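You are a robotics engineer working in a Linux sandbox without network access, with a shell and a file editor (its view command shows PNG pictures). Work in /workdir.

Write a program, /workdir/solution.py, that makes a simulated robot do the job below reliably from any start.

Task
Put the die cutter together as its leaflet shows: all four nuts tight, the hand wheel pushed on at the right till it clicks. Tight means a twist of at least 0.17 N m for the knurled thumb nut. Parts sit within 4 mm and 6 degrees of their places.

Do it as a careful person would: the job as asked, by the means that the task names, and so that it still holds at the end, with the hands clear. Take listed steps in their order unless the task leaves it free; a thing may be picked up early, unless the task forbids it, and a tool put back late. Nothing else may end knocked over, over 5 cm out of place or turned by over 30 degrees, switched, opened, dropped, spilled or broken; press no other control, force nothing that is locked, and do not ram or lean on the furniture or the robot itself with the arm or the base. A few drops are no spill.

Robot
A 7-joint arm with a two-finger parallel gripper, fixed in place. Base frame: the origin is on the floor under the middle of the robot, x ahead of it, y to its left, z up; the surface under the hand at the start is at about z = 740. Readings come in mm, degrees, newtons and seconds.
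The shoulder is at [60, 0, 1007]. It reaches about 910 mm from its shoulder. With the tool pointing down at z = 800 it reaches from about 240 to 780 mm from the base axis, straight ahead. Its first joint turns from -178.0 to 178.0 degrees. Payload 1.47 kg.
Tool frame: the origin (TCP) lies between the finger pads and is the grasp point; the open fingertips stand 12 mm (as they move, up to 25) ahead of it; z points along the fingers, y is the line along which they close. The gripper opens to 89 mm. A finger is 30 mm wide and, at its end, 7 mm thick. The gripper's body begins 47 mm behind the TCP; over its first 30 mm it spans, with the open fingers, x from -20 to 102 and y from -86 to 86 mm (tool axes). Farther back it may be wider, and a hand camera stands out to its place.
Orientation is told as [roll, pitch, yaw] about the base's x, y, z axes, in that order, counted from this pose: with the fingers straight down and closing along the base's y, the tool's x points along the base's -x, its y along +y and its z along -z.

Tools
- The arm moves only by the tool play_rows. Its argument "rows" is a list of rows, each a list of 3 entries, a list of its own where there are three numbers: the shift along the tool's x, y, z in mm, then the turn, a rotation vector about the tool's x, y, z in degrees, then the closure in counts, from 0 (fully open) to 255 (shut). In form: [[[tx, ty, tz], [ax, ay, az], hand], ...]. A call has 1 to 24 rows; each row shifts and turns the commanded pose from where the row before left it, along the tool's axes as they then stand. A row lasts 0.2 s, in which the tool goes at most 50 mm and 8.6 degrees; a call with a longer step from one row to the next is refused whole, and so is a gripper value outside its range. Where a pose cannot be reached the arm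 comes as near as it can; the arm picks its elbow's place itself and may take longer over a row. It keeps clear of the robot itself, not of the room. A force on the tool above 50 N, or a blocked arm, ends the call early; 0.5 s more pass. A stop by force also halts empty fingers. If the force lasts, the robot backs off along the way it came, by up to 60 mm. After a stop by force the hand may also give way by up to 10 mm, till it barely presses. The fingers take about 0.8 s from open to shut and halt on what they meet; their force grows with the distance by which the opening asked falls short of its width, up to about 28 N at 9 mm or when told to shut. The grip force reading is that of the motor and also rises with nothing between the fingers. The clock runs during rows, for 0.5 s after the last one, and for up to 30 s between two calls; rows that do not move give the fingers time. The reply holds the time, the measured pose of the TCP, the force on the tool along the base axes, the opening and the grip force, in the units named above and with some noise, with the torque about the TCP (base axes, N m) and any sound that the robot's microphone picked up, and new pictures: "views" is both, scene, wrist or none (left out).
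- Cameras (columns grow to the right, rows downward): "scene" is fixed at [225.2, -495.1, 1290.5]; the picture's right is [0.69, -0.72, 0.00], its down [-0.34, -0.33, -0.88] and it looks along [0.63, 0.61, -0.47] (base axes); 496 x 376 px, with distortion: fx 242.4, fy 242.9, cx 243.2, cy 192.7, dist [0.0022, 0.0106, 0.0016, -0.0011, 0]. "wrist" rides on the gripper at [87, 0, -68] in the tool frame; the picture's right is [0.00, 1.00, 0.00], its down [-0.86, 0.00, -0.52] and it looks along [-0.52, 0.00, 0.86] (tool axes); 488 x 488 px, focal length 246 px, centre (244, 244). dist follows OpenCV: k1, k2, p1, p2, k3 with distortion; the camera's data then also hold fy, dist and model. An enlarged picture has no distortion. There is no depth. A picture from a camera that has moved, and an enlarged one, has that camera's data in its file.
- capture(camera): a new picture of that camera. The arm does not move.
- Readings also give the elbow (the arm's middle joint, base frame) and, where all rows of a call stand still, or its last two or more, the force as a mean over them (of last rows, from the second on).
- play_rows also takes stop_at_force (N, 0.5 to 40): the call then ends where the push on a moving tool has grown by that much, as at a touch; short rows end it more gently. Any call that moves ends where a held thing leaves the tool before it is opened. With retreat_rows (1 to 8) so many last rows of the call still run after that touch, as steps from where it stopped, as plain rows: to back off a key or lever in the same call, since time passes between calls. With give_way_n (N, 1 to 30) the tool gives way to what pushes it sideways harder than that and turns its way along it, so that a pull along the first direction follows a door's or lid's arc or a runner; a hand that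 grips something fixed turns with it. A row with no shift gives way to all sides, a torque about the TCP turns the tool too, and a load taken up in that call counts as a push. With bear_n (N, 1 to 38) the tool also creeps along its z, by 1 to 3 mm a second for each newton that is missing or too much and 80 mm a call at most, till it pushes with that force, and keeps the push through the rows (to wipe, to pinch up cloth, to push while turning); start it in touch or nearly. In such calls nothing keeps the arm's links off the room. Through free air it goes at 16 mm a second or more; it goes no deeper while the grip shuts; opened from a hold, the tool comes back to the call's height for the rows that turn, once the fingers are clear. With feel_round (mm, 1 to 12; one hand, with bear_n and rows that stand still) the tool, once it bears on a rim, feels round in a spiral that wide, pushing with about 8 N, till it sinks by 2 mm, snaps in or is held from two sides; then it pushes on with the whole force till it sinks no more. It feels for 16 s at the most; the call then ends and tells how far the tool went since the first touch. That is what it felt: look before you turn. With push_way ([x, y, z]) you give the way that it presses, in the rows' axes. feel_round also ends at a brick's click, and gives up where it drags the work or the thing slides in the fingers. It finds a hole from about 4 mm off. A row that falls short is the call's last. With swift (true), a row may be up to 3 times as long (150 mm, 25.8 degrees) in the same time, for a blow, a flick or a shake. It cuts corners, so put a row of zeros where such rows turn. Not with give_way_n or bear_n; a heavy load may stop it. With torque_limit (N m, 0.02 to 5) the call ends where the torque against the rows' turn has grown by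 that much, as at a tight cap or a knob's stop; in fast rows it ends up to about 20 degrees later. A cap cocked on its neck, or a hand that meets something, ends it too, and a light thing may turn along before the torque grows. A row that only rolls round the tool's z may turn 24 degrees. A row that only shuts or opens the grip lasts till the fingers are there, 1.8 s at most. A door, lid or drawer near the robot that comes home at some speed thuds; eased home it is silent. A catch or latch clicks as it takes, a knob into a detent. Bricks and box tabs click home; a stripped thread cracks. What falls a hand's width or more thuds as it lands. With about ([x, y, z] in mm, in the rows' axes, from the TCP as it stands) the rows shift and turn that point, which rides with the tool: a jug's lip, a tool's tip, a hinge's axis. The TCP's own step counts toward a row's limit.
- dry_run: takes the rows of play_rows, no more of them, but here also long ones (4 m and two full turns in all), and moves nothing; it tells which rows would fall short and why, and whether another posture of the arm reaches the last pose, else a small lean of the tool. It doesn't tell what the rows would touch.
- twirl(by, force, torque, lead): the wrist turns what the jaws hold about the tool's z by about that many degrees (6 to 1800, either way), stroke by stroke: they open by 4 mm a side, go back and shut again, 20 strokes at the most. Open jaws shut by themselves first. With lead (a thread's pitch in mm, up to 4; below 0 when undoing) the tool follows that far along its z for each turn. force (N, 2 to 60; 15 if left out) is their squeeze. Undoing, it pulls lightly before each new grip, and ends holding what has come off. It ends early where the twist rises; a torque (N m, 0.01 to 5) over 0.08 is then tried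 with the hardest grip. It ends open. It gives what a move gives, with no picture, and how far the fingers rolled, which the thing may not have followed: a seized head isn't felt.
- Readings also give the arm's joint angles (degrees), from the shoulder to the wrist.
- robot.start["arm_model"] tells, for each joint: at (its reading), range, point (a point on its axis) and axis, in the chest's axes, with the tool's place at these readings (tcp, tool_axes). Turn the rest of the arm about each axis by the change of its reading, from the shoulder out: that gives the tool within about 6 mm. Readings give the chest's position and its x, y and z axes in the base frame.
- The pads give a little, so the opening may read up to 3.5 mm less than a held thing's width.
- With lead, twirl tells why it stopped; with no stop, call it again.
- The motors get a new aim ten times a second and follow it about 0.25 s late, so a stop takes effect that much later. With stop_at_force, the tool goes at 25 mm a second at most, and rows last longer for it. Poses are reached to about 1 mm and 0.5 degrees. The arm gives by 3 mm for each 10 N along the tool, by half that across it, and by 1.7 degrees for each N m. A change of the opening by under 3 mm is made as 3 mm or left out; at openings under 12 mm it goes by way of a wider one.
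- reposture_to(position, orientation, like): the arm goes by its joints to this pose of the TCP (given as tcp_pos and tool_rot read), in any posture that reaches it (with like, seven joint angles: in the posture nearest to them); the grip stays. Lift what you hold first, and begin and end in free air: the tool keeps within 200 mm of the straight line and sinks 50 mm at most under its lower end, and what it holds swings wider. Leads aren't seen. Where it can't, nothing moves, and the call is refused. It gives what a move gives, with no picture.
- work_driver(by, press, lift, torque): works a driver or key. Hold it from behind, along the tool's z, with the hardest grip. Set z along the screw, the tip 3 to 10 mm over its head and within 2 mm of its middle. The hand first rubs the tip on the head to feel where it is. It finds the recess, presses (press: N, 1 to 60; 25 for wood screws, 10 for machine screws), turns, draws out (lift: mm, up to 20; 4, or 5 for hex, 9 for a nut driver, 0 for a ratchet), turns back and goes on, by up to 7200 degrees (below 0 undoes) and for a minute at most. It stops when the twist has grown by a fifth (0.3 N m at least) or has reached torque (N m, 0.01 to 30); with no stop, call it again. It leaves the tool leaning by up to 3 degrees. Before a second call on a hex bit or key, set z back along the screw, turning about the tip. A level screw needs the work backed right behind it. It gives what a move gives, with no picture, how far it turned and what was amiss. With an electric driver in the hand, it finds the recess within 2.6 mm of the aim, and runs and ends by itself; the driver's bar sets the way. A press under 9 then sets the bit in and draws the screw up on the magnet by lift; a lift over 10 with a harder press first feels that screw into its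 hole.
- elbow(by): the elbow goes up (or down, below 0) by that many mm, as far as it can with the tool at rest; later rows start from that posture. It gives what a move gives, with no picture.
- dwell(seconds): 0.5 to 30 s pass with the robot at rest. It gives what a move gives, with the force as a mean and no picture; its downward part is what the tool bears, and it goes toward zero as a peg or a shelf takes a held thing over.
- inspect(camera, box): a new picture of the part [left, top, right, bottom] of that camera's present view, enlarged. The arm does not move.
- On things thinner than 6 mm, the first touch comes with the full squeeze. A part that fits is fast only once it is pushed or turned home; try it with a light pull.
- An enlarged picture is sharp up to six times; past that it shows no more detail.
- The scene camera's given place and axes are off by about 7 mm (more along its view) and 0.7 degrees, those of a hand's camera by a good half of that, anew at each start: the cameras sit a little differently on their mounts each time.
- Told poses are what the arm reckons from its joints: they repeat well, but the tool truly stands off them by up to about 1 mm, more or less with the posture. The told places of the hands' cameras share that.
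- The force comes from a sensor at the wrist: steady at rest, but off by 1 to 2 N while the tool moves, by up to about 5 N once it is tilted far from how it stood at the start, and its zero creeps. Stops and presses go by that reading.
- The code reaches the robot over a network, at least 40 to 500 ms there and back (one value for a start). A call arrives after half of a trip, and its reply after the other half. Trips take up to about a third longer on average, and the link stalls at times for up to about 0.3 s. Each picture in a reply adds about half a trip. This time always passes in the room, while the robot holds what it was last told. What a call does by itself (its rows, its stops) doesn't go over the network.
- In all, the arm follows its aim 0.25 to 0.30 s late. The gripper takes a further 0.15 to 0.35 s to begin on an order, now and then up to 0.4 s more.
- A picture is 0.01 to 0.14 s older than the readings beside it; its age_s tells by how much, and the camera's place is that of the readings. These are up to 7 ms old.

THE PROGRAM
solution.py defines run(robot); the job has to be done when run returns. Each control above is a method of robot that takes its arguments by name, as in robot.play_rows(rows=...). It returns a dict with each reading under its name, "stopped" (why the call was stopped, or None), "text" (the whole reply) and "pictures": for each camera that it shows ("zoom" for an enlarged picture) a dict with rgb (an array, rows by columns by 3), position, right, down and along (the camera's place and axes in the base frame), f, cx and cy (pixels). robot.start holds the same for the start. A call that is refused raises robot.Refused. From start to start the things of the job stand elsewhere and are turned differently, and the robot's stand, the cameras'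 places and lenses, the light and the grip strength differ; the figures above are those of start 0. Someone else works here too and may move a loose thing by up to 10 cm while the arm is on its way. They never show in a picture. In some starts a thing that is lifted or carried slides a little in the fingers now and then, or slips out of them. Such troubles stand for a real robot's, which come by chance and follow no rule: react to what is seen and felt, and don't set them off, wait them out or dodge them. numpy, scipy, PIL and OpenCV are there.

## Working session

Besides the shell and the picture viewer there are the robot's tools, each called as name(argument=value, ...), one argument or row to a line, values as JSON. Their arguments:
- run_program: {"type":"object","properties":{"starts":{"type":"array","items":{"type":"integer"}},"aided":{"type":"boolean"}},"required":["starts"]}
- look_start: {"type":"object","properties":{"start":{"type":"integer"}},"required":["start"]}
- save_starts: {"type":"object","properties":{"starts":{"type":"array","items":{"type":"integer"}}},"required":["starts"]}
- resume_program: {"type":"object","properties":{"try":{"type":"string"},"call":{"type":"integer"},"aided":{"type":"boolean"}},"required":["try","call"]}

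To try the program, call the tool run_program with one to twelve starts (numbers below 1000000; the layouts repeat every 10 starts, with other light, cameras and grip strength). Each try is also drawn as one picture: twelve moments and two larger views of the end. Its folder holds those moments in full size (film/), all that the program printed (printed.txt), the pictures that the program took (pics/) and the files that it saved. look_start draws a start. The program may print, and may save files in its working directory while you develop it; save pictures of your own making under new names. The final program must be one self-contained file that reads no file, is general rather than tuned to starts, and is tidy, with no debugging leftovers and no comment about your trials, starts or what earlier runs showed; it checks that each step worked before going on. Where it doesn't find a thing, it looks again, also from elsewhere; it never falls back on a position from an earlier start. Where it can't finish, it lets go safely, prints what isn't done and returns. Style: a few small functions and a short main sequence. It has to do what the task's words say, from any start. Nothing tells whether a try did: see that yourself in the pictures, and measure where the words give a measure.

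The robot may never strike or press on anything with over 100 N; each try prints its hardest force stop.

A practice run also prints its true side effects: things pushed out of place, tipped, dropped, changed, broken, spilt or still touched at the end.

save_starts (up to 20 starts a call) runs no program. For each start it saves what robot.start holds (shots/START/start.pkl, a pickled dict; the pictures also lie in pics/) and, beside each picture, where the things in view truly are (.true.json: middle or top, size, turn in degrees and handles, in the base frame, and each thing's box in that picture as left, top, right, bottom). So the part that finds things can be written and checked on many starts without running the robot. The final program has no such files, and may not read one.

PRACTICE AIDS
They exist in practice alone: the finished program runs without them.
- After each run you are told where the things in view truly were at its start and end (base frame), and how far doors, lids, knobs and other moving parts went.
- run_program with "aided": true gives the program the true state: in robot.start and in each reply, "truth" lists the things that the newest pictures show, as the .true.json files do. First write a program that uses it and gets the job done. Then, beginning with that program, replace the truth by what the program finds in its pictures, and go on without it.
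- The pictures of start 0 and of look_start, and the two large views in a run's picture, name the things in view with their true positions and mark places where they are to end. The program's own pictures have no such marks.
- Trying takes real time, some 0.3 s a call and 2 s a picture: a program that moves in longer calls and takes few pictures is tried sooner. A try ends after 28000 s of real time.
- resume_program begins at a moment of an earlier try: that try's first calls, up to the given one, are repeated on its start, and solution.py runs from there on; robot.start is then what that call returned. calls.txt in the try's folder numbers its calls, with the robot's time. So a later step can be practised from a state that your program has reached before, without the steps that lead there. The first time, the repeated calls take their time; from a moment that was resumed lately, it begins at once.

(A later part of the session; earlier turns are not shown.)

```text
truly, at the end (base frame, mm): tall bearing block middle [487.0, -2.0, 763.0], turned 15.0 degrees; tall bearing block middle [650.0, -9.0, 753.0], turned -84.0 degrees; short bearing block middle [613.0, 529.0, 758.0], turned -94.0 degrees; short bearing block middle [630.0, 185.0, 751.0], turned -90.0 degrees; bearing cap middle [739.0, 94.0, 746.0], turned -170.0 degrees; bearing cap middle [464.0, 119.0, 746.0], turned -48.0 degrees; cutting plate middle [729.0, 270.0, 759.0], turned -90.0 degrees; top bridge middle [780.0, 379.0, 761.0], turned -147.0 degrees; black drive roller middle [709.0, -123.0, 762.0], turned 0.0 degrees; steel top roller middle [774.0, -115.0, 762.0], turned 0.0 degrees; hand wheel middle [637.0, -125.0, 775.0], turned -72.0 degrees; knurled thumb nut middle [545.0, -21.0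, 747.0], turned 147.0 degrees; knurled thumb nut middle [483.0, -137.0, 747.0], turned 165.0 degrees; knurled thumb nut middle [529.0, -250.0, 747.0], turned -1.0 degrees; narrow parts board middle [675.0, -125.0, 745.0], turned -90.0 degrees; die cutter leaflet middle [929.0, 48.0, 873.0], turned -89.0 degrees

go [425.3 104.7 950. ] [  0.   0. 106.] -> [424.8, 105.3, 950.3] [0.1, -0.1, 106.2] None [19.1, -16.0, -2.9, 136.3, -0.8, 59.9, 90.5] 7.6
go [359.4 234.  950. ] [  0.   0. 128.] -> [358.9, 234.5, 949.9] [-0.1, 0.2, 127.9] None [29.4, -16.3, 8.3, 136.5, 2.4, 59.6, 88.2] 9.0
go [250.  329.1 950. ] [  0.   0. 150.] -> [250.8, 328.4, 950.4] [-0.1, 0.1, 150.0] None [39.9, -17.1, 18.7, 136.4, 6.1, 59.9, 84.7] 11.3
go [350.6 570.2 950. ] [  0.   0. -27.] -> [351.3, 570.5, 949.6] [-0.2, 0.1, -27.0] None [45.6, 38.7, 27.2, 69.0, -17.0, 76.4, -81.3] 16.7
go [479.9 483.  950. ] [  0.   0. -41.] -> [480.9, 483.8, 949.9] [0.0, 0.0, -41.0] None [34.1, 37.8, 23.1, 69.3, -14.3, 75.7, -82.7] 18.2
go [584.3 367.1 950. ] [  0.   0. -55.] -> [584.2, 369.0, 950.2] [0.0, 0.4, -54.9] None [22.8, 37.2, 18.9, 69.4, -11.3, 75.3, -84.2] 19.7
go [657.5 229.4 950. ] [  0.   0. -69.] -> [658.2, 230.6, 949.8] [-0.1, 0.2, -68.7] None [11.6, 36.7, 14.4, 69.4, -8.6, 75.0, -85.8] 21.2
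go [695.2  78.  950. ] [  0.   0. -83.] -> [695.8, 79.6, 950.0] [0.0, 0.0, -82.7] None [0.7, 36.2, 9.9, 69.6, -6.0, 74.7, -87.0] 23.4
go [695.2 -78.  950. ] [  0.   0. -97.] -> [695.7, -76.8, 949.6] [0.0, -0.1, -96.9] None [-10.3, 35.8, 5.3, 69.9, -3.3, 74.4, -88.2] 25.0
go [ 657.5 -229.4  950. ] [   0.    0. -111.] -> [657.9, -228.4, 949.7] [0.1, 0.0, -110.8] None [-21.4, 35.6, 0.8, 70.2, -0.4, 74.1, -89.9] 26.6
go [ 584.3 -367.1  950. ] [   0.    0. -125.] -> [586.1, -365.4, 950.5] [0.1, -0.1, -124.9] None [-30.6, 35.7, -6.3, 70.0, 3.8, 74.4, -91.8] 28.9
BASE [612.  76. 800.]
go [612.   74.5 966.9] [  0.   0. -90.] -> [613.0, 76.5, 967.4] [0.1, -0.3, -89.8] None [-2.0, 17.2, 11.5, 95.3, -4.0, 67.8, -79.6] 31.9
go [612.  145.2 951.9] [  0. -25. -90.] -> [612.3, 146.7, 952.1] [0.3, -25.1, -90.1] None [16.3, 28.5, 10.3, 82.4, -27.7, 82.1, -57.1] 35.2
go [610.5  76.  966.9] [  0.   0. 180.] -> [611.0, 76.7, 966.4] [0.1, -0.2, -180.0] None [7.6, 16.8, 0.4, 95.5, -0.1, 67.9, 8.0] 39.1
go [553.5  76.  956.3] [  0.  20. 180.] -> [554.6, 76.7, 956.9] [-0.1, 20.1, -179.9] None [8.8, -5.6, 0.8, 132.0, -5.6, 34.0, 13.7] 41.3
go [612.   77.5 966.9] [ 0.  0. 90.] -> [612.4, 78.8, 967.1] [0.1, 0.1, 90.0] None [10.2, 17.1, -2.4, 95.1, 0.7, 67.9, 97.6] 45.3
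go [612.    6.8 951.9] [  0. -25.  90.] -> [612.5, 7.2, 952.3] [0.0, -25.1, 90.0] None [-6.4, 19.0, -2.8, 97.0, 27.3, 70.5, 70.1] 47.8
go [ 592.   76. 1000.] [  0. -20.  40.] -> [592.1, 76.1, 999.3] [0.1, -19.9, 39.8] None [6.4, 0.6, -2.1, 116.4, 15.7, 47.7, 135.5] 50.7

start 3: the program ran to its end; ended at 63 s after 34 calls; force stops 0; side effects: none; picture: runs/008_start3/film.png
truly, at the start (base frame, mm): tall bearing block middle [436.0, -32.0, 763.0], turned 100.0 degrees; tall bearing block middle [478.0, 161.0, 763.0], turned 103.0 degrees; short bearing block middle [547.0, 364.0, 766.0], turned 112.0 degrees; short bearing block middle [461.0, 481.0, 758.0], turned 3.0 degrees; bearing cap middle [661.0, 373.0, 754.0], turned 106.0 degrees; bearing cap middle [701.0, 188.0, 751.0], turned -159.0 degrees; cutting plate middle [735.0, 270.0, 759.0], turned -90.0 degrees; top bridge middle [815.0, 367.0, 761.0], turned -14.0 degrees; black drive roller middle [717.0, -168.0, 762.0], turned -8.0 degrees; steel top roller middle [782.0, -170.0, 762.0], turned -8.0 degrees; hand wheel middle [645.0, -160.0, 775.0], turned -81.0 degrees; knurled thumb nut middle [586.0, -87.0, 755.0], turned 82.0 degrees; knurled thumb nut middle [566.0, -131.0, 755.0], turned 137.0 degrees; knurled thumb nut middle [413.0, -101.0, 747.0], turned 106.0 degrees; knurled thumb nut middle [545.0, -240.0, 750.0], turned 4.0 degrees
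truly, at the end (base frame, mm): tall bearing block middle [436.0, -32.0, 763.0], turned 100.0 degrees; tall bearing block middle [478.0, 161.0, 763.0], turned 103.0 degrees; short bearing block middle [547.0, 364.0, 766.0], turned 112.0 degrees; short bearing block middle [461.0, 481.0, 758.0], turned 3.0 degrees; bearing cap middle [661.0, 373.0, 754.0], turned 106.0 degrees; bearing cap middle [701.0, 188.0, 751.0], turned -159.0 degrees; cutting plate middle [735.0, 270.0, 759.0], turned -90.0 degrees; top bridge middle [815.0, 367.0, 761.0], turned -14.0 degrees; black drive roller middle [717.0, -168.0, 762.0], turned -8.0 degrees; steel top roller middle [782.0, -170.0, 762.0], turned -8.0 degrees; knurled thumb nut middle [586.0, -87.0, 755.0], turned 82.0 degrees; knurled thumb nut middle [566.0, -131.0, 755.0], turned 137.0 degrees; knurled thumb nut middle [413.0, -101.0, 747.0], turned 106.0 degrees; narrow parts board middle [682.0, -165.0, 745.0], turned -98.0 degrees; wide parts board middle [675.0, 345.0, 748.0], turned -90.0 degrees; die cutter leaflet middle [944.0, 80.0, 873.0], turned -90.0 degrees
0.6
go [425.3 104.7 950. ] [  0.   0. 106.] -> [425.0, 105.3, 949.9] [0.2, 0.3, 106.0] None [18.0, -16.0, -1.7, 136.3, -0.9, 59.8, 90.9] 12.2
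go [359.4 234.  950. ] [  0.   0. 128.] -> [360.1, 234.0, 950.2] [0.1, 0.2, 127.8] None [28.3, -16.1, 9.1, 136.2, 2.7, 59.9, 87.9] 14.7
go [250.  329.1 950. ] [  0.   0. 150.] -> [250.1, 328.6, 950.4] [0.1, 0.2, 150.0] None [41.5, -16.9, 17.4, 136.3, 5.5, 60.1, 85.4] 16.4
go [350.6 570.2 950. ] [  0.   0. -27.] -> [350.9, 570.3, 949.6] [-0.1, 0.1, -26.8] None [46.0, 38.3, 26.5, 69.4, -16.5, 76.0, -81.7] 21.9
go [479.9 483.  950. ] [  0.   0. -41.] -> [480.2, 483.8, 950.2] [0.1, 0.0, -40.7] None [34.6, 37.5, 22.3, 69.6, -13.8, 75.4, -83.2] 23.6
go [584.3 367.1 950. ] [  0.   0. -55.] -> [584.2, 368.1, 950.4] [0.1, 0.0, -54.7] None [23.4, 36.8, 18.0, 69.7, -11.0, 75.0, -84.5] 25.2
go [657.5 229.4 950. ] [  0.   0. -69.] -> [657.7, 230.6, 950.2] [-0.1, 0.1, -68.8] None [12.2, 36.5, 13.5, 69.5, -8.2, 74.9, -85.9] 26.9
go [695.2  78.  950. ] [  0.   0. -83.] -> [696.1, 78.5, 949.8] [-0.1, -0.1, -82.8] None [1.2, 36.2, 9.0, 69.5, -5.6, 74.8, -87.3] 28.5
go [695.2 -78.  950. ] [  0.   0. -97.] -> [696.3, -77.4, 950.5] [0.1, 0.2, -96.8] None [-10.0, 35.9, 4.6, 69.6, -2.6, 74.5, -88.7] 30.3
go [ 657.5 -229.4  950. ] [   0.    0. -111.] -> [659.0, -226.9, 949.6] [-0.1, 0.1, -110.7] None [-20.8, 35.9, 0.1, 69.7, 0.1, 74.5, -90.0] 32.8
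go [ 584.3 -367.1  950. ] [   0.    0. -125.] -> [585.5, -365.5, 950.0] [0.0, -0.1, -124.7] None [-31.8, 35.7, -4.6, 70.0, 2.7, 74.4, -91.5] 35.2
BASE [612.  80. 800.]
go [612.   78.5 966.9] [  0.   0. -90.] -> [612.7, 79.7, 966.9] [0.2, -0.3, -90.1] None [-1.3, 17.2, 11.2, 95.4, -3.9, 67.6, -79.1] 38.3
go [612.  149.2 951.9] [  0. -25. -90.] -> [612.1, 149.5, 952.1] [0.2, -24.8, -90.1] None [16.7, 28.5, 10.0, 82.2, -27.3, 82.1, -57.2] 41.9
go [610.5  80.  966.9] [  0.   0. 180.] -> [610.4, 80.5, 966.9] [0.1, 0.2, 179.8] None [8.3, 16.5, 0.1, 96.0, -0.1, 67.4, 8.6] 47.1
go [553.5  80.  956.3] [  0.  20. 180.] -> [553.8, 80.8, 956.0] [0.0, 19.9, 179.9] None [9.5, -5.5, 0.8, 131.8, -6.2, 34.2, 14.9] 50.2
go [612.   81.5 966.9] [ 0.  0. 90.] -> [611.3, 82.7, 967.4] [0.0, 0.0, 90.1] None [10.7, 16.8, -2.6, 95.4, 0.8, 67.7, 97.9] 54.7
go [612.   10.8 951.9] [  0. -25.  90.] -> [612.7, 12.6, 951.1] [0.0, -25.0, 90.1] None [-5.7, 18.9, -2.9, 97.3, 27.4, 70.1, 70.4] 58.3
go [ 592.   80. 1000.] [  0. -20.  40.] -> [591.5, 80.9, 999.5] [0.2, -19.9, 39.8] None [7.1, 0.6, -2.2, 116.4, 15.5, 47.7, 136.1] 62.5

start 4: the program ran to its end; ended at 55 s after 34 calls; force stops 0; side effects: none; picture: runs/008_start4/film.png
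truly, at the start (base frame, mm): tall bearing block middle [652.0, -148.0, 763.0], turned -64.0 degrees; tall bearing block middle [664.0, 236.0, 771.0], turned 43.0 degrees; short bearing block middle [517.0, 403.0, 758.0], turned 32.0 degrees; short bearing block middle [746.0, -101.0, 758.0], turned 9.0 degrees; bearing cap middle [674.0, 329.0, 754.0], turned 9.0 degrees; bearing cap middle [524.0, 182.0, 754.0], turned 33.0 degrees; cutting plate middle [701.0, 119.0, 759.0], turned -89.0 degrees; top bridge middle [769.0, 294.0, 761.0], turned 58.0 degrees; black drive roller middle [674.0, -295.0, 762.0], turned -2.0 degrees; steel top roller middle [739.0, -290.0, 762.0], turned -2.0 degrees; hand wheel middle [602.0, -295.0, 775.0], turned -74.0 degrees; knurled thumb nut middle [503.0, -178.0, 747.0], turned 148.0 degrees; knurled thumb nut middle [404.0, -227.0, 747.0], turned -25.0 degrees; knurled thumb nut middle [460.0, -257.0, 747.0], turned -146.0 degrees; knurled thumb nut middle [506.0, -327.0, 755.0], turned 59.0 degrees; wide parts board middle [640.0, 193.0, 748.0], turned -89.0 degrees
truly, at the end (base frame, mm): tall bearing block middle [652.0, -148.0, 763.0], turned -64.0 degrees; tall bearing block middle [664.0, 236.0, 771.0], turned 43.0 degrees; short bearing block middle [517.0, 403.0, 758.0], turned 32.0 degrees; short bearing block middle [746.0, -101.0, 758.0], turned 9.0 degrees; bearing cap middle [674.0, 329.0, 754.0], turned 9.0 degrees; bearing cap middle [524.0, 182.0, 754.0], turned 33.0 degrees; cutting plate middle [701.0, 119.0, 759.0], turned -89.0 degrees; top bridge middle [769.0, 294.0, 761.0], turned 58.0 degrees; black drive roller middle [674.0, -295.0, 762.0], turned -2.0 degrees; steel top roller middle [739.0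, -290.0, 762.0], turned -2.0 degrees; hand wheel middle [602.0, -295.0, 775.0], turned -74.0 degrees; knurled thumb nut middle [503.0, -178.0, 747.0], turned 148.0 degrees; knurled thumb nut middle [404.0, -227.0, 747.0], turned -25.0 degrees; knurled thumb nut middle [460.0, -257.0, 747.0], turned -146.0 degrees; knurled thumb nut middle [506.0, -327.0, 755.0], turned 59.0 degrees; narrow parts board middle [640.0, -296.0, 745.0], turned -92.0 degrees
 950. ] [  0.   0. 106.] -> [424.9, 105.5, 949.9] [0.1, 0.2, 105.7] None [17.5, -16.1, -1.2, 136.5, -0.6, 59.7, 90.9] 11.5
go [359.4 234.  950. ] [  0.   0. 128.] -> [359.5, 234.6, 949.7] [0.0, 0.3, 128.0] None [30.6, -16.1, 7.2, 136.4, 1.9, 59.6, 88.6] 13.0
go [250.  329.1 950. ] [  0.   0. 150.] -> [249.7, 329.9, 950.2] [0.3, 0.2, 150.2] None [41.1, -16.6, 17.8, 136.0, 5.6, 60.2, 85.2] 14.5
go [350.6 570.2 950. ] [  0.   0. -27.] -> [350.4, 570.7, 949.5] [0.0, -0.3, -26.9] None [46.0, 38.2, 26.6, 69.6, -16.9, 75.8, -81.3] 20.1
go [479.9 483.  950. ] [  0.   0. -41.] -> [479.5, 484.2, 950.9] [0.1, 0.3, -40.8] None [34.3, 37.4, 22.6, 69.7, -13.7, 75.3, -83.1] 21.6
go [584.3 367.1 950. ] [  0.   0. -55.] -> [583.5, 368.8, 950.5] [0.0, 0.2, -54.8] None [23.2, 37.0, 18.2, 69.5, -11.0, 75.2, -84.3] 23.1
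go [657.5 229.4 950. ] [  0.   0. -69.] -> [657.5, 231.0, 950.2] [-0.1, 0.1, -68.8] None [12.1, 36.5, 13.8, 69.6, -8.3, 75.0, -85.7] 24.6
go [695.2  78.  950. ] [  0.   0. -83.] -> [695.7, 80.0, 949.7] [-0.1, 0.0, -82.7] None [1.1, 36.2, 9.3, 69.6, -5.7, 74.7, -87.2] 26.1
go [695.2 -78.  950. ] [  0.   0. -97.] -> [695.8, -75.8, 949.3] [-0.1, 0.0, -97.1] None [-9.9, 35.9, 4.7, 69.8, -2.9, 74.5, -88.2] 27.6
go [ 657.5 -229.4  950. ] [   0.    0. -111.] -> [659.1, -226.9, 950.7] [0.0, -0.1, -111.0] None [-20.8, 35.7, 0.1, 69.9, -0.2, 74.4, -89.6] 29.9
go [ 584.3 -367.1  950. ] [   0.    0. -125.] -> [585.3, -365.4, 950.0] [-0.1, 0.0, -124.7] None [-32.0, 35.8, -4.4, 69.8, 2.7, 74.7, -91.5] 31.6
BASE [568. -68. 800.]
go [568.  -69.5 966.9] [  0.   0. -90.] -> [568.7, -69.4, 966.8] [0.0, 0.0, -90.1] None [-15.7, 8.5, 8.4, 106.8, -1.4, 64.9, -96.7] 34.6
go [568.    1.2 951.9] [  0. -25. -90.] -> [568.2, 2.1, 952.1] [0.1, -25.2, -90.1] None [-1.4, 11.4, 13.0, 107.5, -29.2, 69.5, -66.1] 37.9
go [566.5 -68.  966.9] [  0.   0. 180.] -> [567.2, -67.4, 966.7] [0.0, -0.2, 180.0] None [-9.9, 8.1, 2.5, 107.1, -0.4, 64.9, -7.2] 41.9
go [509.5 -68.  956.3] [  0.  20. 180.] -> [509.5, -67.1, 956.7] [-0.1, 20.0, 179.8] None [-10.3, -14.4, 0.9, 140.7, 6.3, 34.0, -13.9] 44.1
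go [568.  -66.5 966.9] [ 0.  0. 90.] -> [568.2, -65.8, 967.3] [0.1, 0.2, 89.8] None [-13.0, 8.2, 6.0, 107.0, -1.1, 64.9, 83.7] 48.2
go [ 568.  -137.2  951.9] [  0. -25.  90.] -> [567.7, -135.6, 951.2] [-0.1, -24.8, 90.3] None [-26.5, 18.9, 2.3, 96.3, 22.4, 76.7, 58.0] 51.4
go [ 548.  -68. 1000.] [  0. -20.  40.] -> [548.2, -67.3, 999.2] [0.1, -20.1, 40.0] None [-17.9, -5.2, 3.7, 121.7, 20.8, 53.3, 114.9] 55.2

start 5: the program ran to its end; ended at 57 s after 34 calls; force stops 0; side effects: none; picture: runs/008_start5/film.png
truly, at the start (base frame, mm): tall bearing block middle [560.0, 256.0, 771.0], turned -97.0 degrees; tall bearing block middle [663.0, 80.0, 747.0], turned -93.0 degrees; short bearing block middle [411.0, 58.0, 758.0], turned -71.0 degrees; short bearing block middle [344.0, 120.0, 758.0], turned 177.0 degrees; bearing cap middle [603.0, 328.0, 754.0], turned -167.0 degrees; bearing cap middle [501.0, 367.0, 754.0], turned 113.0 degrees; cutting plate middle [677.0, 168.0, 759.0], turned -93.0 degrees; top bridge middle [698.0, 280.0, 761.0], turned 28.0 degrees; black drive roller middle [674.0, -243.0, 762.0], turned 1.0 degrees; steel top roller middle [739.0, -234.0, 762.0], turned 1.0 degrees; hand wheel middle [602.0, -247.0, 775.0], turned -71.0 degrees; knurled thumb nut middle [516.0, -214.0, 755.0], turned 5.0 degrees; knurled thumb nut middle [383.0, -224.0, 747.0], turned 61.0 degrees; knurled thumb nut middle [544.0, -287.0, 755.0], turned 149.0 degrees; knurled thumb nut middle [314.0, -202.0, 747.0], turned -5.0 degrees; snap button middle [518.0, -470.0, 752.0], turned 90.0 degrees
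truly, at the end (base frame, mm): tall bearing block middle [560.0, 256.0, 771.0], turned -97.0 degrees; tall bearing block middle [663.0, 80.0, 747.0], turned -93.0 degrees; short bearing block middle [411.0, 58.0, 758.0], turned -71.0 degrees; short bearing block middle [344.0, 120.0, 758.0], turned 177.0 degrees; bearing cap middle [603.0, 328.0, 754.0], turned -167.0 degrees; bearing cap middle [501.0, 367.0, 754.0], turned 113.0 degrees; cutting plate middle [677.0, 168.0, 759.0], turned -93.0 degrees; top bridge middle [698.0, 280.0, 761.0], turned 28.0 degrees; black drive roller middle [674.0, -243.0, 762.0], turned 1.0 degrees; steel top roller middle [739.0, -234.0, 762.0], turned 1.0 degrees; hand wheel middle [602.0, -247.0, 775.0], turned -71.0 degrees; knurled thumb nut middle [314.0, -202.0, 747.0], turned -5.0 degrees; narrow parts board middle [640.0, -246.0, 745.0], turned -89.0 degrees; wide parts board middle [622.0, 246.0, 748.0], turned -93.0 degrees; die cutter leaflet middle [894.0, -20.0, 873.0], turned -90.0 degrees
104.7 950. ] [  0.   0. 106.] -> [424.9, 105.1, 950.1] [0.1, 0.2, 105.8] None [18.8, -16.1, -2.5, 136.4, -1.0, 59.8, 91.1] 10.4
go [359.4 234.  950. ] [  0.   0. 128.] -> [358.8, 234.4, 950.2] [0.0, 0.2, 128.1] None [29.2, -16.3, 8.4, 136.4, 2.5, 59.7, 88.0] 12.0
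go [250.  329.1 950. ] [  0.   0. 150.] -> [250.7, 328.9, 950.3] [-0.1, 0.2, 149.9] None [39.7, -17.1, 19.1, 136.4, 6.1, 59.9, 85.0] 14.3
go [350.6 570.2 950. ] [  0.   0. -27.] -> [351.3, 570.3, 949.6] [-0.1, 0.0, -26.7] None [45.8, 38.5, 26.9, 69.2, -16.8, 76.1, -81.7] 19.8
go [479.9 483.  950. ] [  0.   0. -41.] -> [479.7, 484.0, 949.7] [-0.1, -0.1, -40.8] None [34.5, 37.7, 22.7, 69.3, -14.2, 75.7, -82.8] 22.4
go [584.3 367.1 950. ] [  0.   0. -55.] -> [584.1, 368.0, 950.4] [0.0, -0.1, -55.0] None [23.2, 36.9, 18.3, 69.6, -11.3, 75.2, -84.0] 24.1
go [657.5 229.4 950. ] [  0.   0. -69.] -> [657.0, 230.6, 950.2] [0.0, 0.1, -69.0] None [11.9, 36.3, 14.0, 69.8, -8.4, 74.8, -85.5] 25.7
go [695.2  78.  950. ] [  0.   0. -83.] -> [695.5, 79.9, 950.0] [0.0, 0.0, -82.9] None [0.9, 36.0, 9.5, 69.8, -5.8, 74.6, -86.9] 27.3
go [695.2 -78.  950. ] [  0.   0. -97.] -> [695.9, -75.4, 949.3] [0.0, 0.0, -96.6] None [-10.1, 35.8, 5.0, 70.0, -3.1, 74.4, -88.5] 28.9
go [ 657.5 -229.4  950. ] [   0.    0. -111.] -> [657.9, -227.2, 949.9] [0.0, 0.0, -111.0] None [-21.1, 35.5, 0.4, 70.3, -0.2, 74.3, -89.7] 30.4
go [ 584.3 -367.1  950. ] [   0.    0. -125.] -> [585.9, -364.5, 950.2] [0.0, 0.0, -124.6] None [-30.5, 35.8, -6.5, 70.0, 4.0, 74.4, -92.2] 32.0
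BASE [568. -20. 800.]
go [568.  -21.5 966.9] [  0.   0. -90.] -> [568.8, -22.0, 967.0] [0.1, 0.1, -90.2] None [-10.2, 7.5, 8.1, 107.9, -1.1, 64.5, -91.4] 35.4
go [568.   49.2 951.9] [  0. -25. -90.] -> [568.6, 50.3, 952.3] [0.0, -25.1, -90.0] None [4.4, 13.6, 12.7, 104.1, -28.3, 72.7, -62.1] 39.1
go [566.5 -20.  966.9] [  0.   0. 180.] -> [567.0, -19.0, 966.8] [0.0, -0.1, 179.8] None [-4.3, 7.3, 2.3, 108.2, -0.3, 64.6, -1.7] 43.3
go [509.5 -20.  956.3] [  0.  20. 180.] -> [509.1, -19.2, 955.8] [0.0, 20.0, -180.0] None [-4.4, -15.5, 1.6, 142.0, 2.5, 33.5, -4.6] 45.9
go [568.  -18.5 966.9] [ 0.  0. 90.] -> [568.0, -17.7, 967.1] [-0.1, 0.2, 90.0] None [-8.2, 7.3, 6.6, 108.1, -1.1, 64.5, 88.8] 50.2
go [568.  -89.2 951.9] [  0. -25.  90.] -> [568.7, -88.8, 952.4] [-0.3, -25.0, 90.4] None [-21.7, 15.4, 2.1, 101.2, 24.0, 73.6, 61.1] 53.0
go [ 548.  -20. 1000.] [  0. -20.  40.] -> [548.2, -19.0, 999.1] [0.1, -20.1, 39.8] None [-13.5, -7.0, 5.5, 124.0, 20.1, 51.0, 121.2] 56.4

start 6: the program ran to its end; ended at 61 s after 34 calls; force stops 0; side effects: none; picture: runs/008_start6/film.png
truly, at the start (base frame, mm): tall bearing block middle [683.0, 73.0, 763.0], turned 135.0 degrees; tall bearing block middle [693.0, 184.0, 763.0], turned 53.0 degrees; short bearing block middle [382.0, 283.0, 758.0], turned -93.0 degrees; short bearing block middle [369.0, 414.0, 758.0], turned 50.0 degrees; bearing cap middle [459.0, 381.0, 746.0], turned -107.0 degrees; bearing cap middle [464.0, 611.0, 746.0], turned 136.0 degrees; cutting plate middle [700.0, 321.0, 759.0], turned -89.0 degrees; top bridge middle [679.0, 514.0, 761.0], turned -77.0 degrees; black drive roller middle [677.0, -78.0, 762.0], turned -2.0 degrees; steel top roller middle [742.0, -73.0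, 762.0], turned -2.0 degrees; hand wheel middle [605.0, -78.0, 775.0], turned -74.0 degrees; knurled thumb nut middle [399.0, 71.0, 747.0], turned -76.0 degrees; knurled thumb nut middle [563.0, -2.0, 755.0], turned 105.0 degrees; knurled thumb nut middle [407.0, -18.0, 747.0], turned 20.0 degrees; knurled thumb nut middle [451.0, -166.0, 747.0], turned -15.0 degrees
truly, at the end (base frame, mm): tall bearing block middle [683.0, 73.0, 763.0], turned 135.0 degrees; tall bearing block middle [693.0, 184.0, 763.0], turned 53.0 degrees; short bearing block middle [382.0, 283.0, 758.0], turned -93.0 degrees; short bearing block middle [369.0, 414.0, 758.0], turned 50.0 degrees; bearing cap middle [459.0, 381.0, 746.0], turned -107.0 degrees; bearing cap middle [464.0, 611.0, 746.0], turned 136.0 degrees; cutting plate middle [700.0, 321.0, 759.0], turned -89.0 degrees; top bridge middle [679.0, 514.0, 761.0], turned -77.0 degrees; black drive roller middle [677.0, -78.0, 762.0], turned -2.0 degrees; steel top roller middle [742.0, -73.0, 762.0], turned -2.0 degrees; hand wheel middle [605.0, -78.0, 775.0], turned -74.0 degrees; knurled thumb nut middle [399.0, 71.0, 747.0], turned -76.0 degrees; knurled thumb nut middle [563.0, -2.0, 755.0], turned 105.0 degrees; knurled thumb nut middle [407.0, -18.0, 747.0], turned 20.0 degrees; knurled thumb nut middle [451.0, -166.0, 747.0], turned -15.0 degrees; narrow parts board middle [642.0, -79.0, 745.0], turned -92.0 degrees
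5.3 104.7 950. ] [  0.   0. 106.] -> [424.5, 105.2, 950.2] [0.1, 0.2, 106.0] None [17.9, -16.1, -1.6, 136.5, -0.7, 59.8, 90.7] 13.2
go [359.4 234.  950. ] [  0.   0. 128.] -> [359.8, 233.6, 950.0] [0.1, 0.2, 127.9] None [28.2, -16.2, 9.2, 136.3, 2.7, 59.8, 87.8] 15.6
go [250.  329.1 950. ] [  0.   0. 150.] -> [250.5, 329.2, 950.0] [0.2, 0.4, 150.1] None [41.2, -16.7, 17.8, 136.2, 5.4, 60.0, 85.5] 17.2
go [350.6 570.2 950. ] [  0.   0. -27.] -> [351.3, 570.7, 950.4] [-0.1, 0.0, -26.8] None [46.1, 38.3, 26.5, 69.2, -16.6, 76.1, -81.7] 22.6
go [479.9 483.  950. ] [  0.   0. -41.] -> [480.0, 483.7, 949.9] [0.0, 0.1, -40.7] None [34.6, 37.6, 22.3, 69.4, -13.7, 75.5, -83.1] 24.2
go [584.3 367.1 950. ] [  0.   0. -55.] -> [584.6, 367.4, 950.1] [0.1, 0.1, -54.8] None [23.2, 36.8, 18.0, 69.8, -11.0, 74.9, -84.5] 25.7
go [657.5 229.4 950. ] [  0.   0. -69.] -> [658.4, 229.9, 949.9] [0.0, 0.0, -69.0] None [12.2, 36.5, 13.5, 69.5, -8.3, 74.8, -85.7] 27.3
go [695.2  78.  950. ] [  0.   0. -83.] -> [695.6, 79.1, 950.2] [0.1, -0.1, -82.9] None [1.2, 35.9, 9.0, 69.9, -5.6, 74.5, -87.1] 29.8
go [695.2 -78.  950. ] [  0.   0. -97.] -> [696.3, -76.3, 950.9] [0.0, 0.2, -96.9] None [-9.9, 36.0, 4.6, 69.4, -2.6, 74.7, -88.6] 31.3
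go [ 657.5 -229.4  950. ] [   0.    0. -111.] -> [658.8, -227.7, 950.3] [0.0, -0.1, -110.8] None [-20.8, 35.8, 0.0, 69.8, -0.1, 74.5, -89.9] 33.7
go [ 584.3 -367.1  950. ] [   0.    0. -125.] -> [585.0, -365.5, 949.9] [0.1, 0.2, -124.9] None [-31.9, 35.5, -4.5, 70.4, 2.9, 74.1, -91.4] 35.4
BASE [564. 132. 800.]
go [564.  130.5 966.9] [  0.   0. -90.] -> [564.8, 132.3, 967.0] [0.0, -0.3, -90.0] None [-0.5, 10.5, 16.6, 104.6, -3.5, 65.5, -72.7] 38.5
go [564.  201.2 951.9] [  0. -25. -90.] -> [564.4, 201.3, 951.2] [-0.1, -25.1, -90.0] None [17.2, 25.8, 17.4, 86.7, -28.1, 84.5, -49.3] 42.6
go [562.5 132.  966.9] [  0.   0. 180.] -> [562.8, 132.8, 966.3] [0.2, -0.1, -179.9] None [8.1, 9.8, 7.2, 105.1, -1.5, 65.3, 15.8] 47.6
go [505.5 132.  956.3] [  0.  20. 180.] -> [505.7, 132.9, 956.1] [0.0, 20.0, 180.0] None [9.2, -12.0, 9.1, 138.1, -7.6, 35.0, 23.9] 50.1
go [564.  133.5 966.9] [ 0.  0. 90.] -> [564.8, 134.2, 965.8] [0.3, 0.1, 89.9] None [6.4, 10.4, 9.2, 104.4, -1.9, 65.6, 106.3] 54.5
go [564.   62.8 951.9] [  0. -25.  90.] -> [564.1, 64.3, 951.9] [-0.1, -24.9, 90.3] None [-7.2, 8.7, 4.7, 111.3, 27.1, 63.9, 74.2] 57.1
go [ 544.  132. 1000.] [  0. -20.  40.] -> [544.0, 133.1, 998.9] [0.0, -20.2, 40.0] None [0.1, -7.2, 11.7, 125.5, 15.4, 44.7, 142.5] 60.4

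start 7: the program ran to its end; ended at 54 s after 34 calls; force stops 0; side effects: none; picture: runs/008_start7/film.png
truly, at the start (base frame, mm): tall bearing block middle [409.0, 130.0, 763.0], turned -56.0 degrees; tall bearing block middle [493.0, -133.0, 763.0], turned 56.0 degrees; short bearing block middle [769.0, -12.0, 758.0], turned -80.0 degrees; short bearing block middle [384.0, 304.0, 758.0], turned -28.0 degrees; bearing cap middle [602.0, 362.0, 754.0], turned -71.0 degrees; bearing cap middle [490.0, 140.0, 746.0], turned 145.0 degrees; cutting plate middle [752.0, 178.0, 759.0], turned -87.0 degrees; top bridge middle [812.0, 324.0, 761.0], turned -144.0 degrees; black drive roller middle [704.0, -268.0, 762.0], turned 0.0 degrees; steel top roller middle [770.0, -261.0, 762.0], turned 0.0 degrees; hand wheel middle [633.0, -270.0, 775.0], turned -73.0 degrees; knurled thumb nut middle [495.0, -29.0, 747.0], turned 94.0 degrees; knurled thumb nut middle [363.0, -131.0, 747.0], turned 128.0 degrees; knurled thumb nut middle [424.0, -166.0, 747.0], turned 138.0 degrees; knurled thumb nut middle [508.0, -287.0, 747.0], turned -71.0 degrees; cream round bead middle [487.0, 631.0, 757.0], turned -90.0 degrees
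truly, at the end (base frame, mm): tall bearing block middle [409.0, 130.0, 763.0], turned -56.0 degrees; tall bearing block middle [493.0, -133.0, 763.0], turned 56.0 degrees; short bearing block middle [769.0, -12.0, 758.0], turned -80.0 degrees; short bearing block middle [384.0, 304.0, 758.0], turned -28.0 degrees; bearing cap middle [602.0, 362.0, 754.0], turned -71.0 degrees; bearing cap middle [490.0, 140.0, 746.0], turned 145.0 degrees; cutting plate middle [752.0, 178.0, 759.0], turned -87.0 degrees; top bridge middle [812.0, 324.0, 761.0], turned -144.0 degrees; black drive roller middle [704.0, -268.0, 762.0], turned 0.0 degrees; steel top roller middle [770.0, -261.0, 762.0], turned 0.0 degrees; hand wheel middle [633.0, -270.0, 775.0], turned -73.0 degrees; knurled thumb nut middle [495.0, -29.0, 747.0], turned 94.0 degrees; knurled thumb nut middle [363.0, -131.0, 747.0], turned 128.0 degrees; knurled thumb nut middle [424.0, -166.0, 747.0], turned 138.0 degrees; knurled thumb nut middle [508.0, -287.0, 747.0], turned -71.0 degrees; narrow parts board middle [670.0, -270.0, 745.0], turned -90.0 degrees
104.7 950. ] [  0.   0. 106.] -> [425.0, 105.3, 949.9] [-0.1, 0.1, 106.2] None [17.9, -16.2, -1.6, 136.5, -0.7, 59.6, 90.5] 11.3
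go [359.4 234.  950. ] [  0.   0. 128.] -> [358.9, 234.7, 950.2] [-0.1, -0.1, 128.1] None [28.3, -16.4, 9.2, 136.5, 3.1, 59.6, 87.4] 13.0
go [250.  329.1 950. ] [  0.   0. 150.] -> [249.6, 330.1, 949.4] [-0.2, 0.1, 150.0] None [41.5, -16.9, 17.5, 136.5, 5.7, 59.6, 85.4] 14.6
go [350.6 570.2 950. ] [  0.   0. -27.] -> [350.7, 570.8, 949.5] [0.1, -0.1, -26.8] None [46.0, 38.2, 26.5, 69.6, -16.7, 75.7, -81.5] 19.9
go [479.9 483.  950. ] [  0.   0. -41.] -> [478.9, 484.3, 950.2] [0.1, 0.2, -40.8] None [34.5, 37.4, 22.5, 69.7, -13.7, 75.3, -83.0] 22.2
go [584.3 367.1 950. ] [  0.   0. -55.] -> [583.9, 367.8, 950.0] [0.1, 0.1, -55.1] None [23.3, 36.7, 18.0, 69.9, -11.0, 74.9, -84.2] 23.8
go [657.5 229.4 950. ] [  0.   0. -69.] -> [657.1, 230.5, 949.9] [0.1, 0.0, -69.0] None [12.2, 36.2, 13.6, 70.1, -8.3, 74.6, -85.6] 25.4
go [695.2  78.  950. ] [  0.   0. -83.] -> [695.3, 80.1, 949.9] [0.0, 0.1, -82.9] None [1.2, 36.0, 9.2, 69.9, -5.5, 74.5, -87.0] 27.7
go [695.2 -78.  950. ] [  0.   0. -97.] -> [695.7, -76.2, 950.5] [0.1, 0.0, -96.9] None [-9.8, 35.6, 4.6, 70.1, -2.8, 74.3, -88.4] 29.3
go [ 657.5 -229.4  950. ] [   0.    0. -111.] -> [658.1, -227.4, 950.3] [-0.1, 0.0, -110.8] None [-20.9, 35.7, 0.1, 69.8, 0.0, 74.6, -90.0] 30.9
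go [ 584.3 -367.1  950. ] [   0.    0. -125.] -> [585.8, -365.1, 949.9] [-0.1, -0.1, -124.8] None [-31.8, 35.9, -4.5, 69.7, 2.7, 74.6, -91.4] 33.2
BASE [612. -20. 800.]
go [612.  -21.5 966.9] [  0.   0. -90.] -> [613.0, -20.5, 966.5] [0.0, -0.1, -90.0] None [-10.7, 16.2, 9.8, 96.7, -3.0, 67.3, -90.0] 35.6
go [612.   49.2 951.9] [  0. -25. -90.] -> [612.0, 50.0, 952.0] [0.4, -24.9, -90.2] None [6.4, 21.4, 9.9, 93.5, -28.7, 74.6, -63.9] 38.7
go [610.5 -20.  966.9] [  0.   0. 180.] -> [610.4, -19.4, 966.3] [-0.1, 0.1, -180.0] None [-2.0, 15.5, -0.1, 97.5, 0.1, 66.9, -2.1] 42.7
go [553.5 -20.  956.3] [  0.  20. 180.] -> [553.7, -19.2, 956.1] [-0.1, 20.0, -179.9] None [-2.3, -6.9, -0.3, 133.5, 1.8, 33.4, -4.0] 44.9
go [612.  -18.5 966.9] [ 0.  0. 90.] -> [611.8, -18.4, 966.7] [0.2, 0.2, 90.1] None [0.0, 16.0, -2.1, 96.7, 0.4, 67.5, 87.7] 48.8
go [612.  -89.2 951.9] [  0. -25.  90.] -> [612.6, -88.2, 952.3] [-0.3, -25.0, 90.4] None [-16.7, 23.6, -2.2, 89.7, 25.3, 76.5, 62.8] 51.2
go [ 592.  -20. 1000.] [  0. -20.  40.] -> [592.1, -19.1, 999.3] [-0.1, -20.2, 40.2] None [-3.8, 1.0, -3.3, 115.2, 19.0, 51.2, 122.4] 54.2

start 8: the program ran to its end; ended at 63 s after 34 calls; force stops 0; side effects: none; picture: runs/008_start8/film.png
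truly, at the start (base frame, mm): tall bearing block middle [445.0, 262.0, 763.0], turned -161.0 degrees; tall bearing block middle [745.0, 25.0, 763.0], turned -10.0 degrees; short bearing block middle [514.0, 353.0, 766.0], turned -164.0 degrees; short bearing block middle [666.0, 106.0, 758.0], turned 159.0 degrees; bearing cap middle [726.0, 449.0, 754.0], turned 143.0 degrees; bearing cap middle [604.0, 505.0, 746.0], turned 67.0 degrees; cutting plate middle [695.0, 244.0, 759.0], turned -88.0 degrees; top bridge middle [784.0, 347.0, 759.0], turned -87.0 degrees; black drive roller middle [659.0, -172.0, 762.0], turned 0.0 degrees; steel top roller middle [724.0, -165.0, 762.0], turned 0.0 degrees; hand wheel middle [587.0, -175.0, 775.0], turned -72.0 degrees; knurled thumb nut middle [463.0, 21.0, 747.0], turned 90.0 degrees; knurled thumb nut middle [502.0, -102.0, 755.0], turned -82.0 degrees; knurled thumb nut middle [376.0, -104.0, 747.0], turned -90.0 degrees; knurled thumb nut middle [441.0, -218.0, 747.0], turned -148.0 degrees; narrow parts board middle [625.0, -175.0, 745.0], turned -90.0 degrees
truly, at the end (base frame, mm): tall bearing block middle [445.0, 262.0, 763.0], turned -161.0 degrees; tall bearing block middle [745.0, 25.0, 763.0], turned -10.0 degrees; short bearing block middle [514.0, 353.0, 766.0], turned -164.0 degrees; short bearing block middle [666.0, 106.0, 758.0], turned 159.0 degrees; bearing cap middle [726.0, 449.0, 754.0], turned 143.0 degrees; bearing cap middle [604.0, 505.0, 746.0], turned 67.0 degrees; cutting plate middle [695.0, 244.0, 759.0], turned -88.0 degrees; top bridge middle [784.0, 347.0, 759.0], turned -87.0 degrees; black drive roller middle [659.0, -172.0, 762.0], turned 0.0 degrees; steel top roller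 middle [724.0, -165.0, 762.0], turned 0.0 degrees; hand wheel middle [587.0, -175.0, 775.0], turned -72.0 degrees; knurled thumb nut middle [463.0, 21.0, 747.0], turned 90.0 degrees; knurled thumb nut middle [502.0, -102.0, 755.0], turned -82.0 degrees; knurled thumb nut middle [376.0, -104.0, 747.0], turned -90.0 degrees; knurled thumb nut middle [441.0, -218.0, 747.0], turned -148.0 degrees; narrow parts board middle [625.0, -175.0, 745.0], turned -90.0 degrees
4.7 950. ] [  0.   0. 106.] -> [424.7, 104.3, 949.6] [0.0, 0.1, 106.0] None [17.5, -16.2, -1.4, 136.6, -0.6, 59.6, 90.4] 13.3
go [359.4 234.  950. ] [  0.   0. 128.] -> [358.8, 234.2, 950.1] [-0.1, 0.2, 127.9] None [30.4, -16.4, 7.2, 136.6, 2.2, 59.6, 88.4] 14.9
go [250.  329.1 950. ] [  0.   0. 150.] -> [250.8, 328.9, 949.9] [-0.1, 0.2, 149.9] None [40.9, -16.9, 17.9, 136.4, 5.8, 59.8, 85.2] 17.4
go [350.6 570.2 950. ] [  0.   0. -27.] -> [351.5, 569.9, 950.4] [-0.2, 0.0, -26.7] None [45.8, 38.4, 26.7, 69.2, -16.7, 76.3, -81.8] 22.9
go [479.9 483.  950. ] [  0.   0. -41.] -> [480.2, 484.3, 950.5] [0.0, 0.2, -40.6] None [34.5, 37.7, 22.6, 69.2, -13.9, 75.6, -83.3] 24.6
go [584.3 367.1 950. ] [  0.   0. -55.] -> [583.4, 369.0, 949.6] [0.0, 0.0, -54.8] None [23.4, 36.9, 18.2, 69.8, -11.2, 75.0, -84.1] 27.1
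go [657.5 229.4 950. ] [  0.   0. -69.] -> [656.7, 231.6, 949.2] [-0.1, 0.0, -68.8] None [12.2, 36.4, 13.8, 69.8, -8.4, 74.8, -85.6] 28.7
go [695.2  78.  950. ] [  0.   0. -83.] -> [695.5, 80.8, 950.6] [-0.1, 0.0, -82.9] None [1.2, 36.2, 9.3, 69.5, -5.7, 74.9, -86.9] 31.2
go [695.2 -78.  950. ] [  0.   0. -97.] -> [696.1, -76.3, 949.6] [-0.1, -0.1, -96.8] None [-9.9, 35.9, 4.7, 69.7, -3.0, 74.5, -88.5] 33.7
go [ 657.5 -229.4  950. ] [   0.    0. -111.] -> [658.3, -227.8, 949.5] [-0.1, -0.1, -110.9] None [-21.0, 35.8, 0.2, 69.7, -0.2, 74.6, -89.9] 35.5
go [ 584.3 -367.1  950. ] [   0.    0. -125.] -> [585.5, -365.6, 950.0] [-0.1, -0.1, -124.7] None [-31.9, 35.8, -4.4, 69.8, 2.6, 74.5, -91.4] 37.4
BASE [568.  32. 800.]
go [568.   30.5 966.9] [  0.   0. -90.] -> [568.2, 30.3, 967.0] [0.0, -0.1, -90.0] None [-8.4, 7.7, 12.5, 107.8, -2.0, 64.7, -85.1] 41.0
go [568.  101.2 951.9] [  0. -25. -90.] -> [568.4, 102.6, 952.4] [0.2, -24.9, -90.1] None [7.1, 17.0, 16.2, 99.5, -28.4, 76.4, -57.1] 44.8
go [566.5  32.  966.9] [  0.   0. 180.] -> [567.0, 33.0, 967.2] [0.0, -0.2, -179.9] None [-1.6, 7.5, 5.7, 107.8, -0.8, 64.9, 4.2] 49.3
go [509.5  32.  956.3] [  0.  20. 180.] -> [509.4, 32.8, 956.5] [0.0, 20.2, -179.9] None [-1.3, -15.4, 5.9, 141.9, -0.1, 33.4, 4.7] 51.9
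go [568.   33.5 966.9] [ 0.  0. 90.] -> [568.6, 34.3, 967.2] [-0.1, 0.0, 89.9] None [-5.4, 7.7, 9.8, 107.8, -1.5, 64.5, 95.0] 56.4
go [568.  -37.2 951.9] [  0. -25.  90.] -> [568.8, -36.1, 951.4] [-0.1, -25.2, 90.3] None [-18.7, 12.7, 4.9, 105.5, 24.9, 70.2, 65.5] 59.2
go [ 548.   32. 1000.] [  0. -20.  40.] -> [547.7, 32.6, 1000.2] [0.2, -20.2, 39.9] None [-11.2, -8.2, 9.8, 125.4, 19.5, 49.0, 127.7] 62.7

start 9: the program ran to its end; ended at 54 s after 34 calls; force stops 0; side effects: none; picture: runs/008_start9/film.png
truly, at the start (base frame, mm): tall bearing block middle [706.0, 149.0, 763.0], turned 83.0 degrees; tall bearing block middle [680.0, 23.0, 763.0], turned 175.0 degrees; short bearing block middle [619.0, 182.0, 764.0], turned -22.0 degrees; short bearing block middle [445.0, 179.0, 758.0], turned 11.0 degrees; bearing cap middle [651.0, 424.0, 754.0], turned -172.0 degrees; bearing cap middle [749.0, 372.0, 754.0], turned 138.0 degrees; cutting plate middle [684.0, 267.0, 759.0], turned -90.0 degrees; top bridge middle [605.0, 548.0, 753.0], turned -56.0 degrees; black drive roller middle [673.0, -124.0, 762.0], turned -1.0 degrees; steel top roller middle [738.0, -118.0, 762.0], turned -1.0 degrees; hand wheel middle [601.0, -126.0, 775.0], turned -73.0 degrees; knurled thumb nut middle [362.0, 4.0, 747.0], turned 79.0 degrees; knurled thumb nut middle [532.0, -103.0, 755.0], turned 89.0 degrees; knurled thumb nut middle [465.0, -83.0, 747.0], turned 120.0 degrees; knurled thumb nut middle [448.0, -129.0, 747.0], turned -24.0 degrees; narrow parts board middle [638.0, -126.0, 745.0], turned -91.0 degrees
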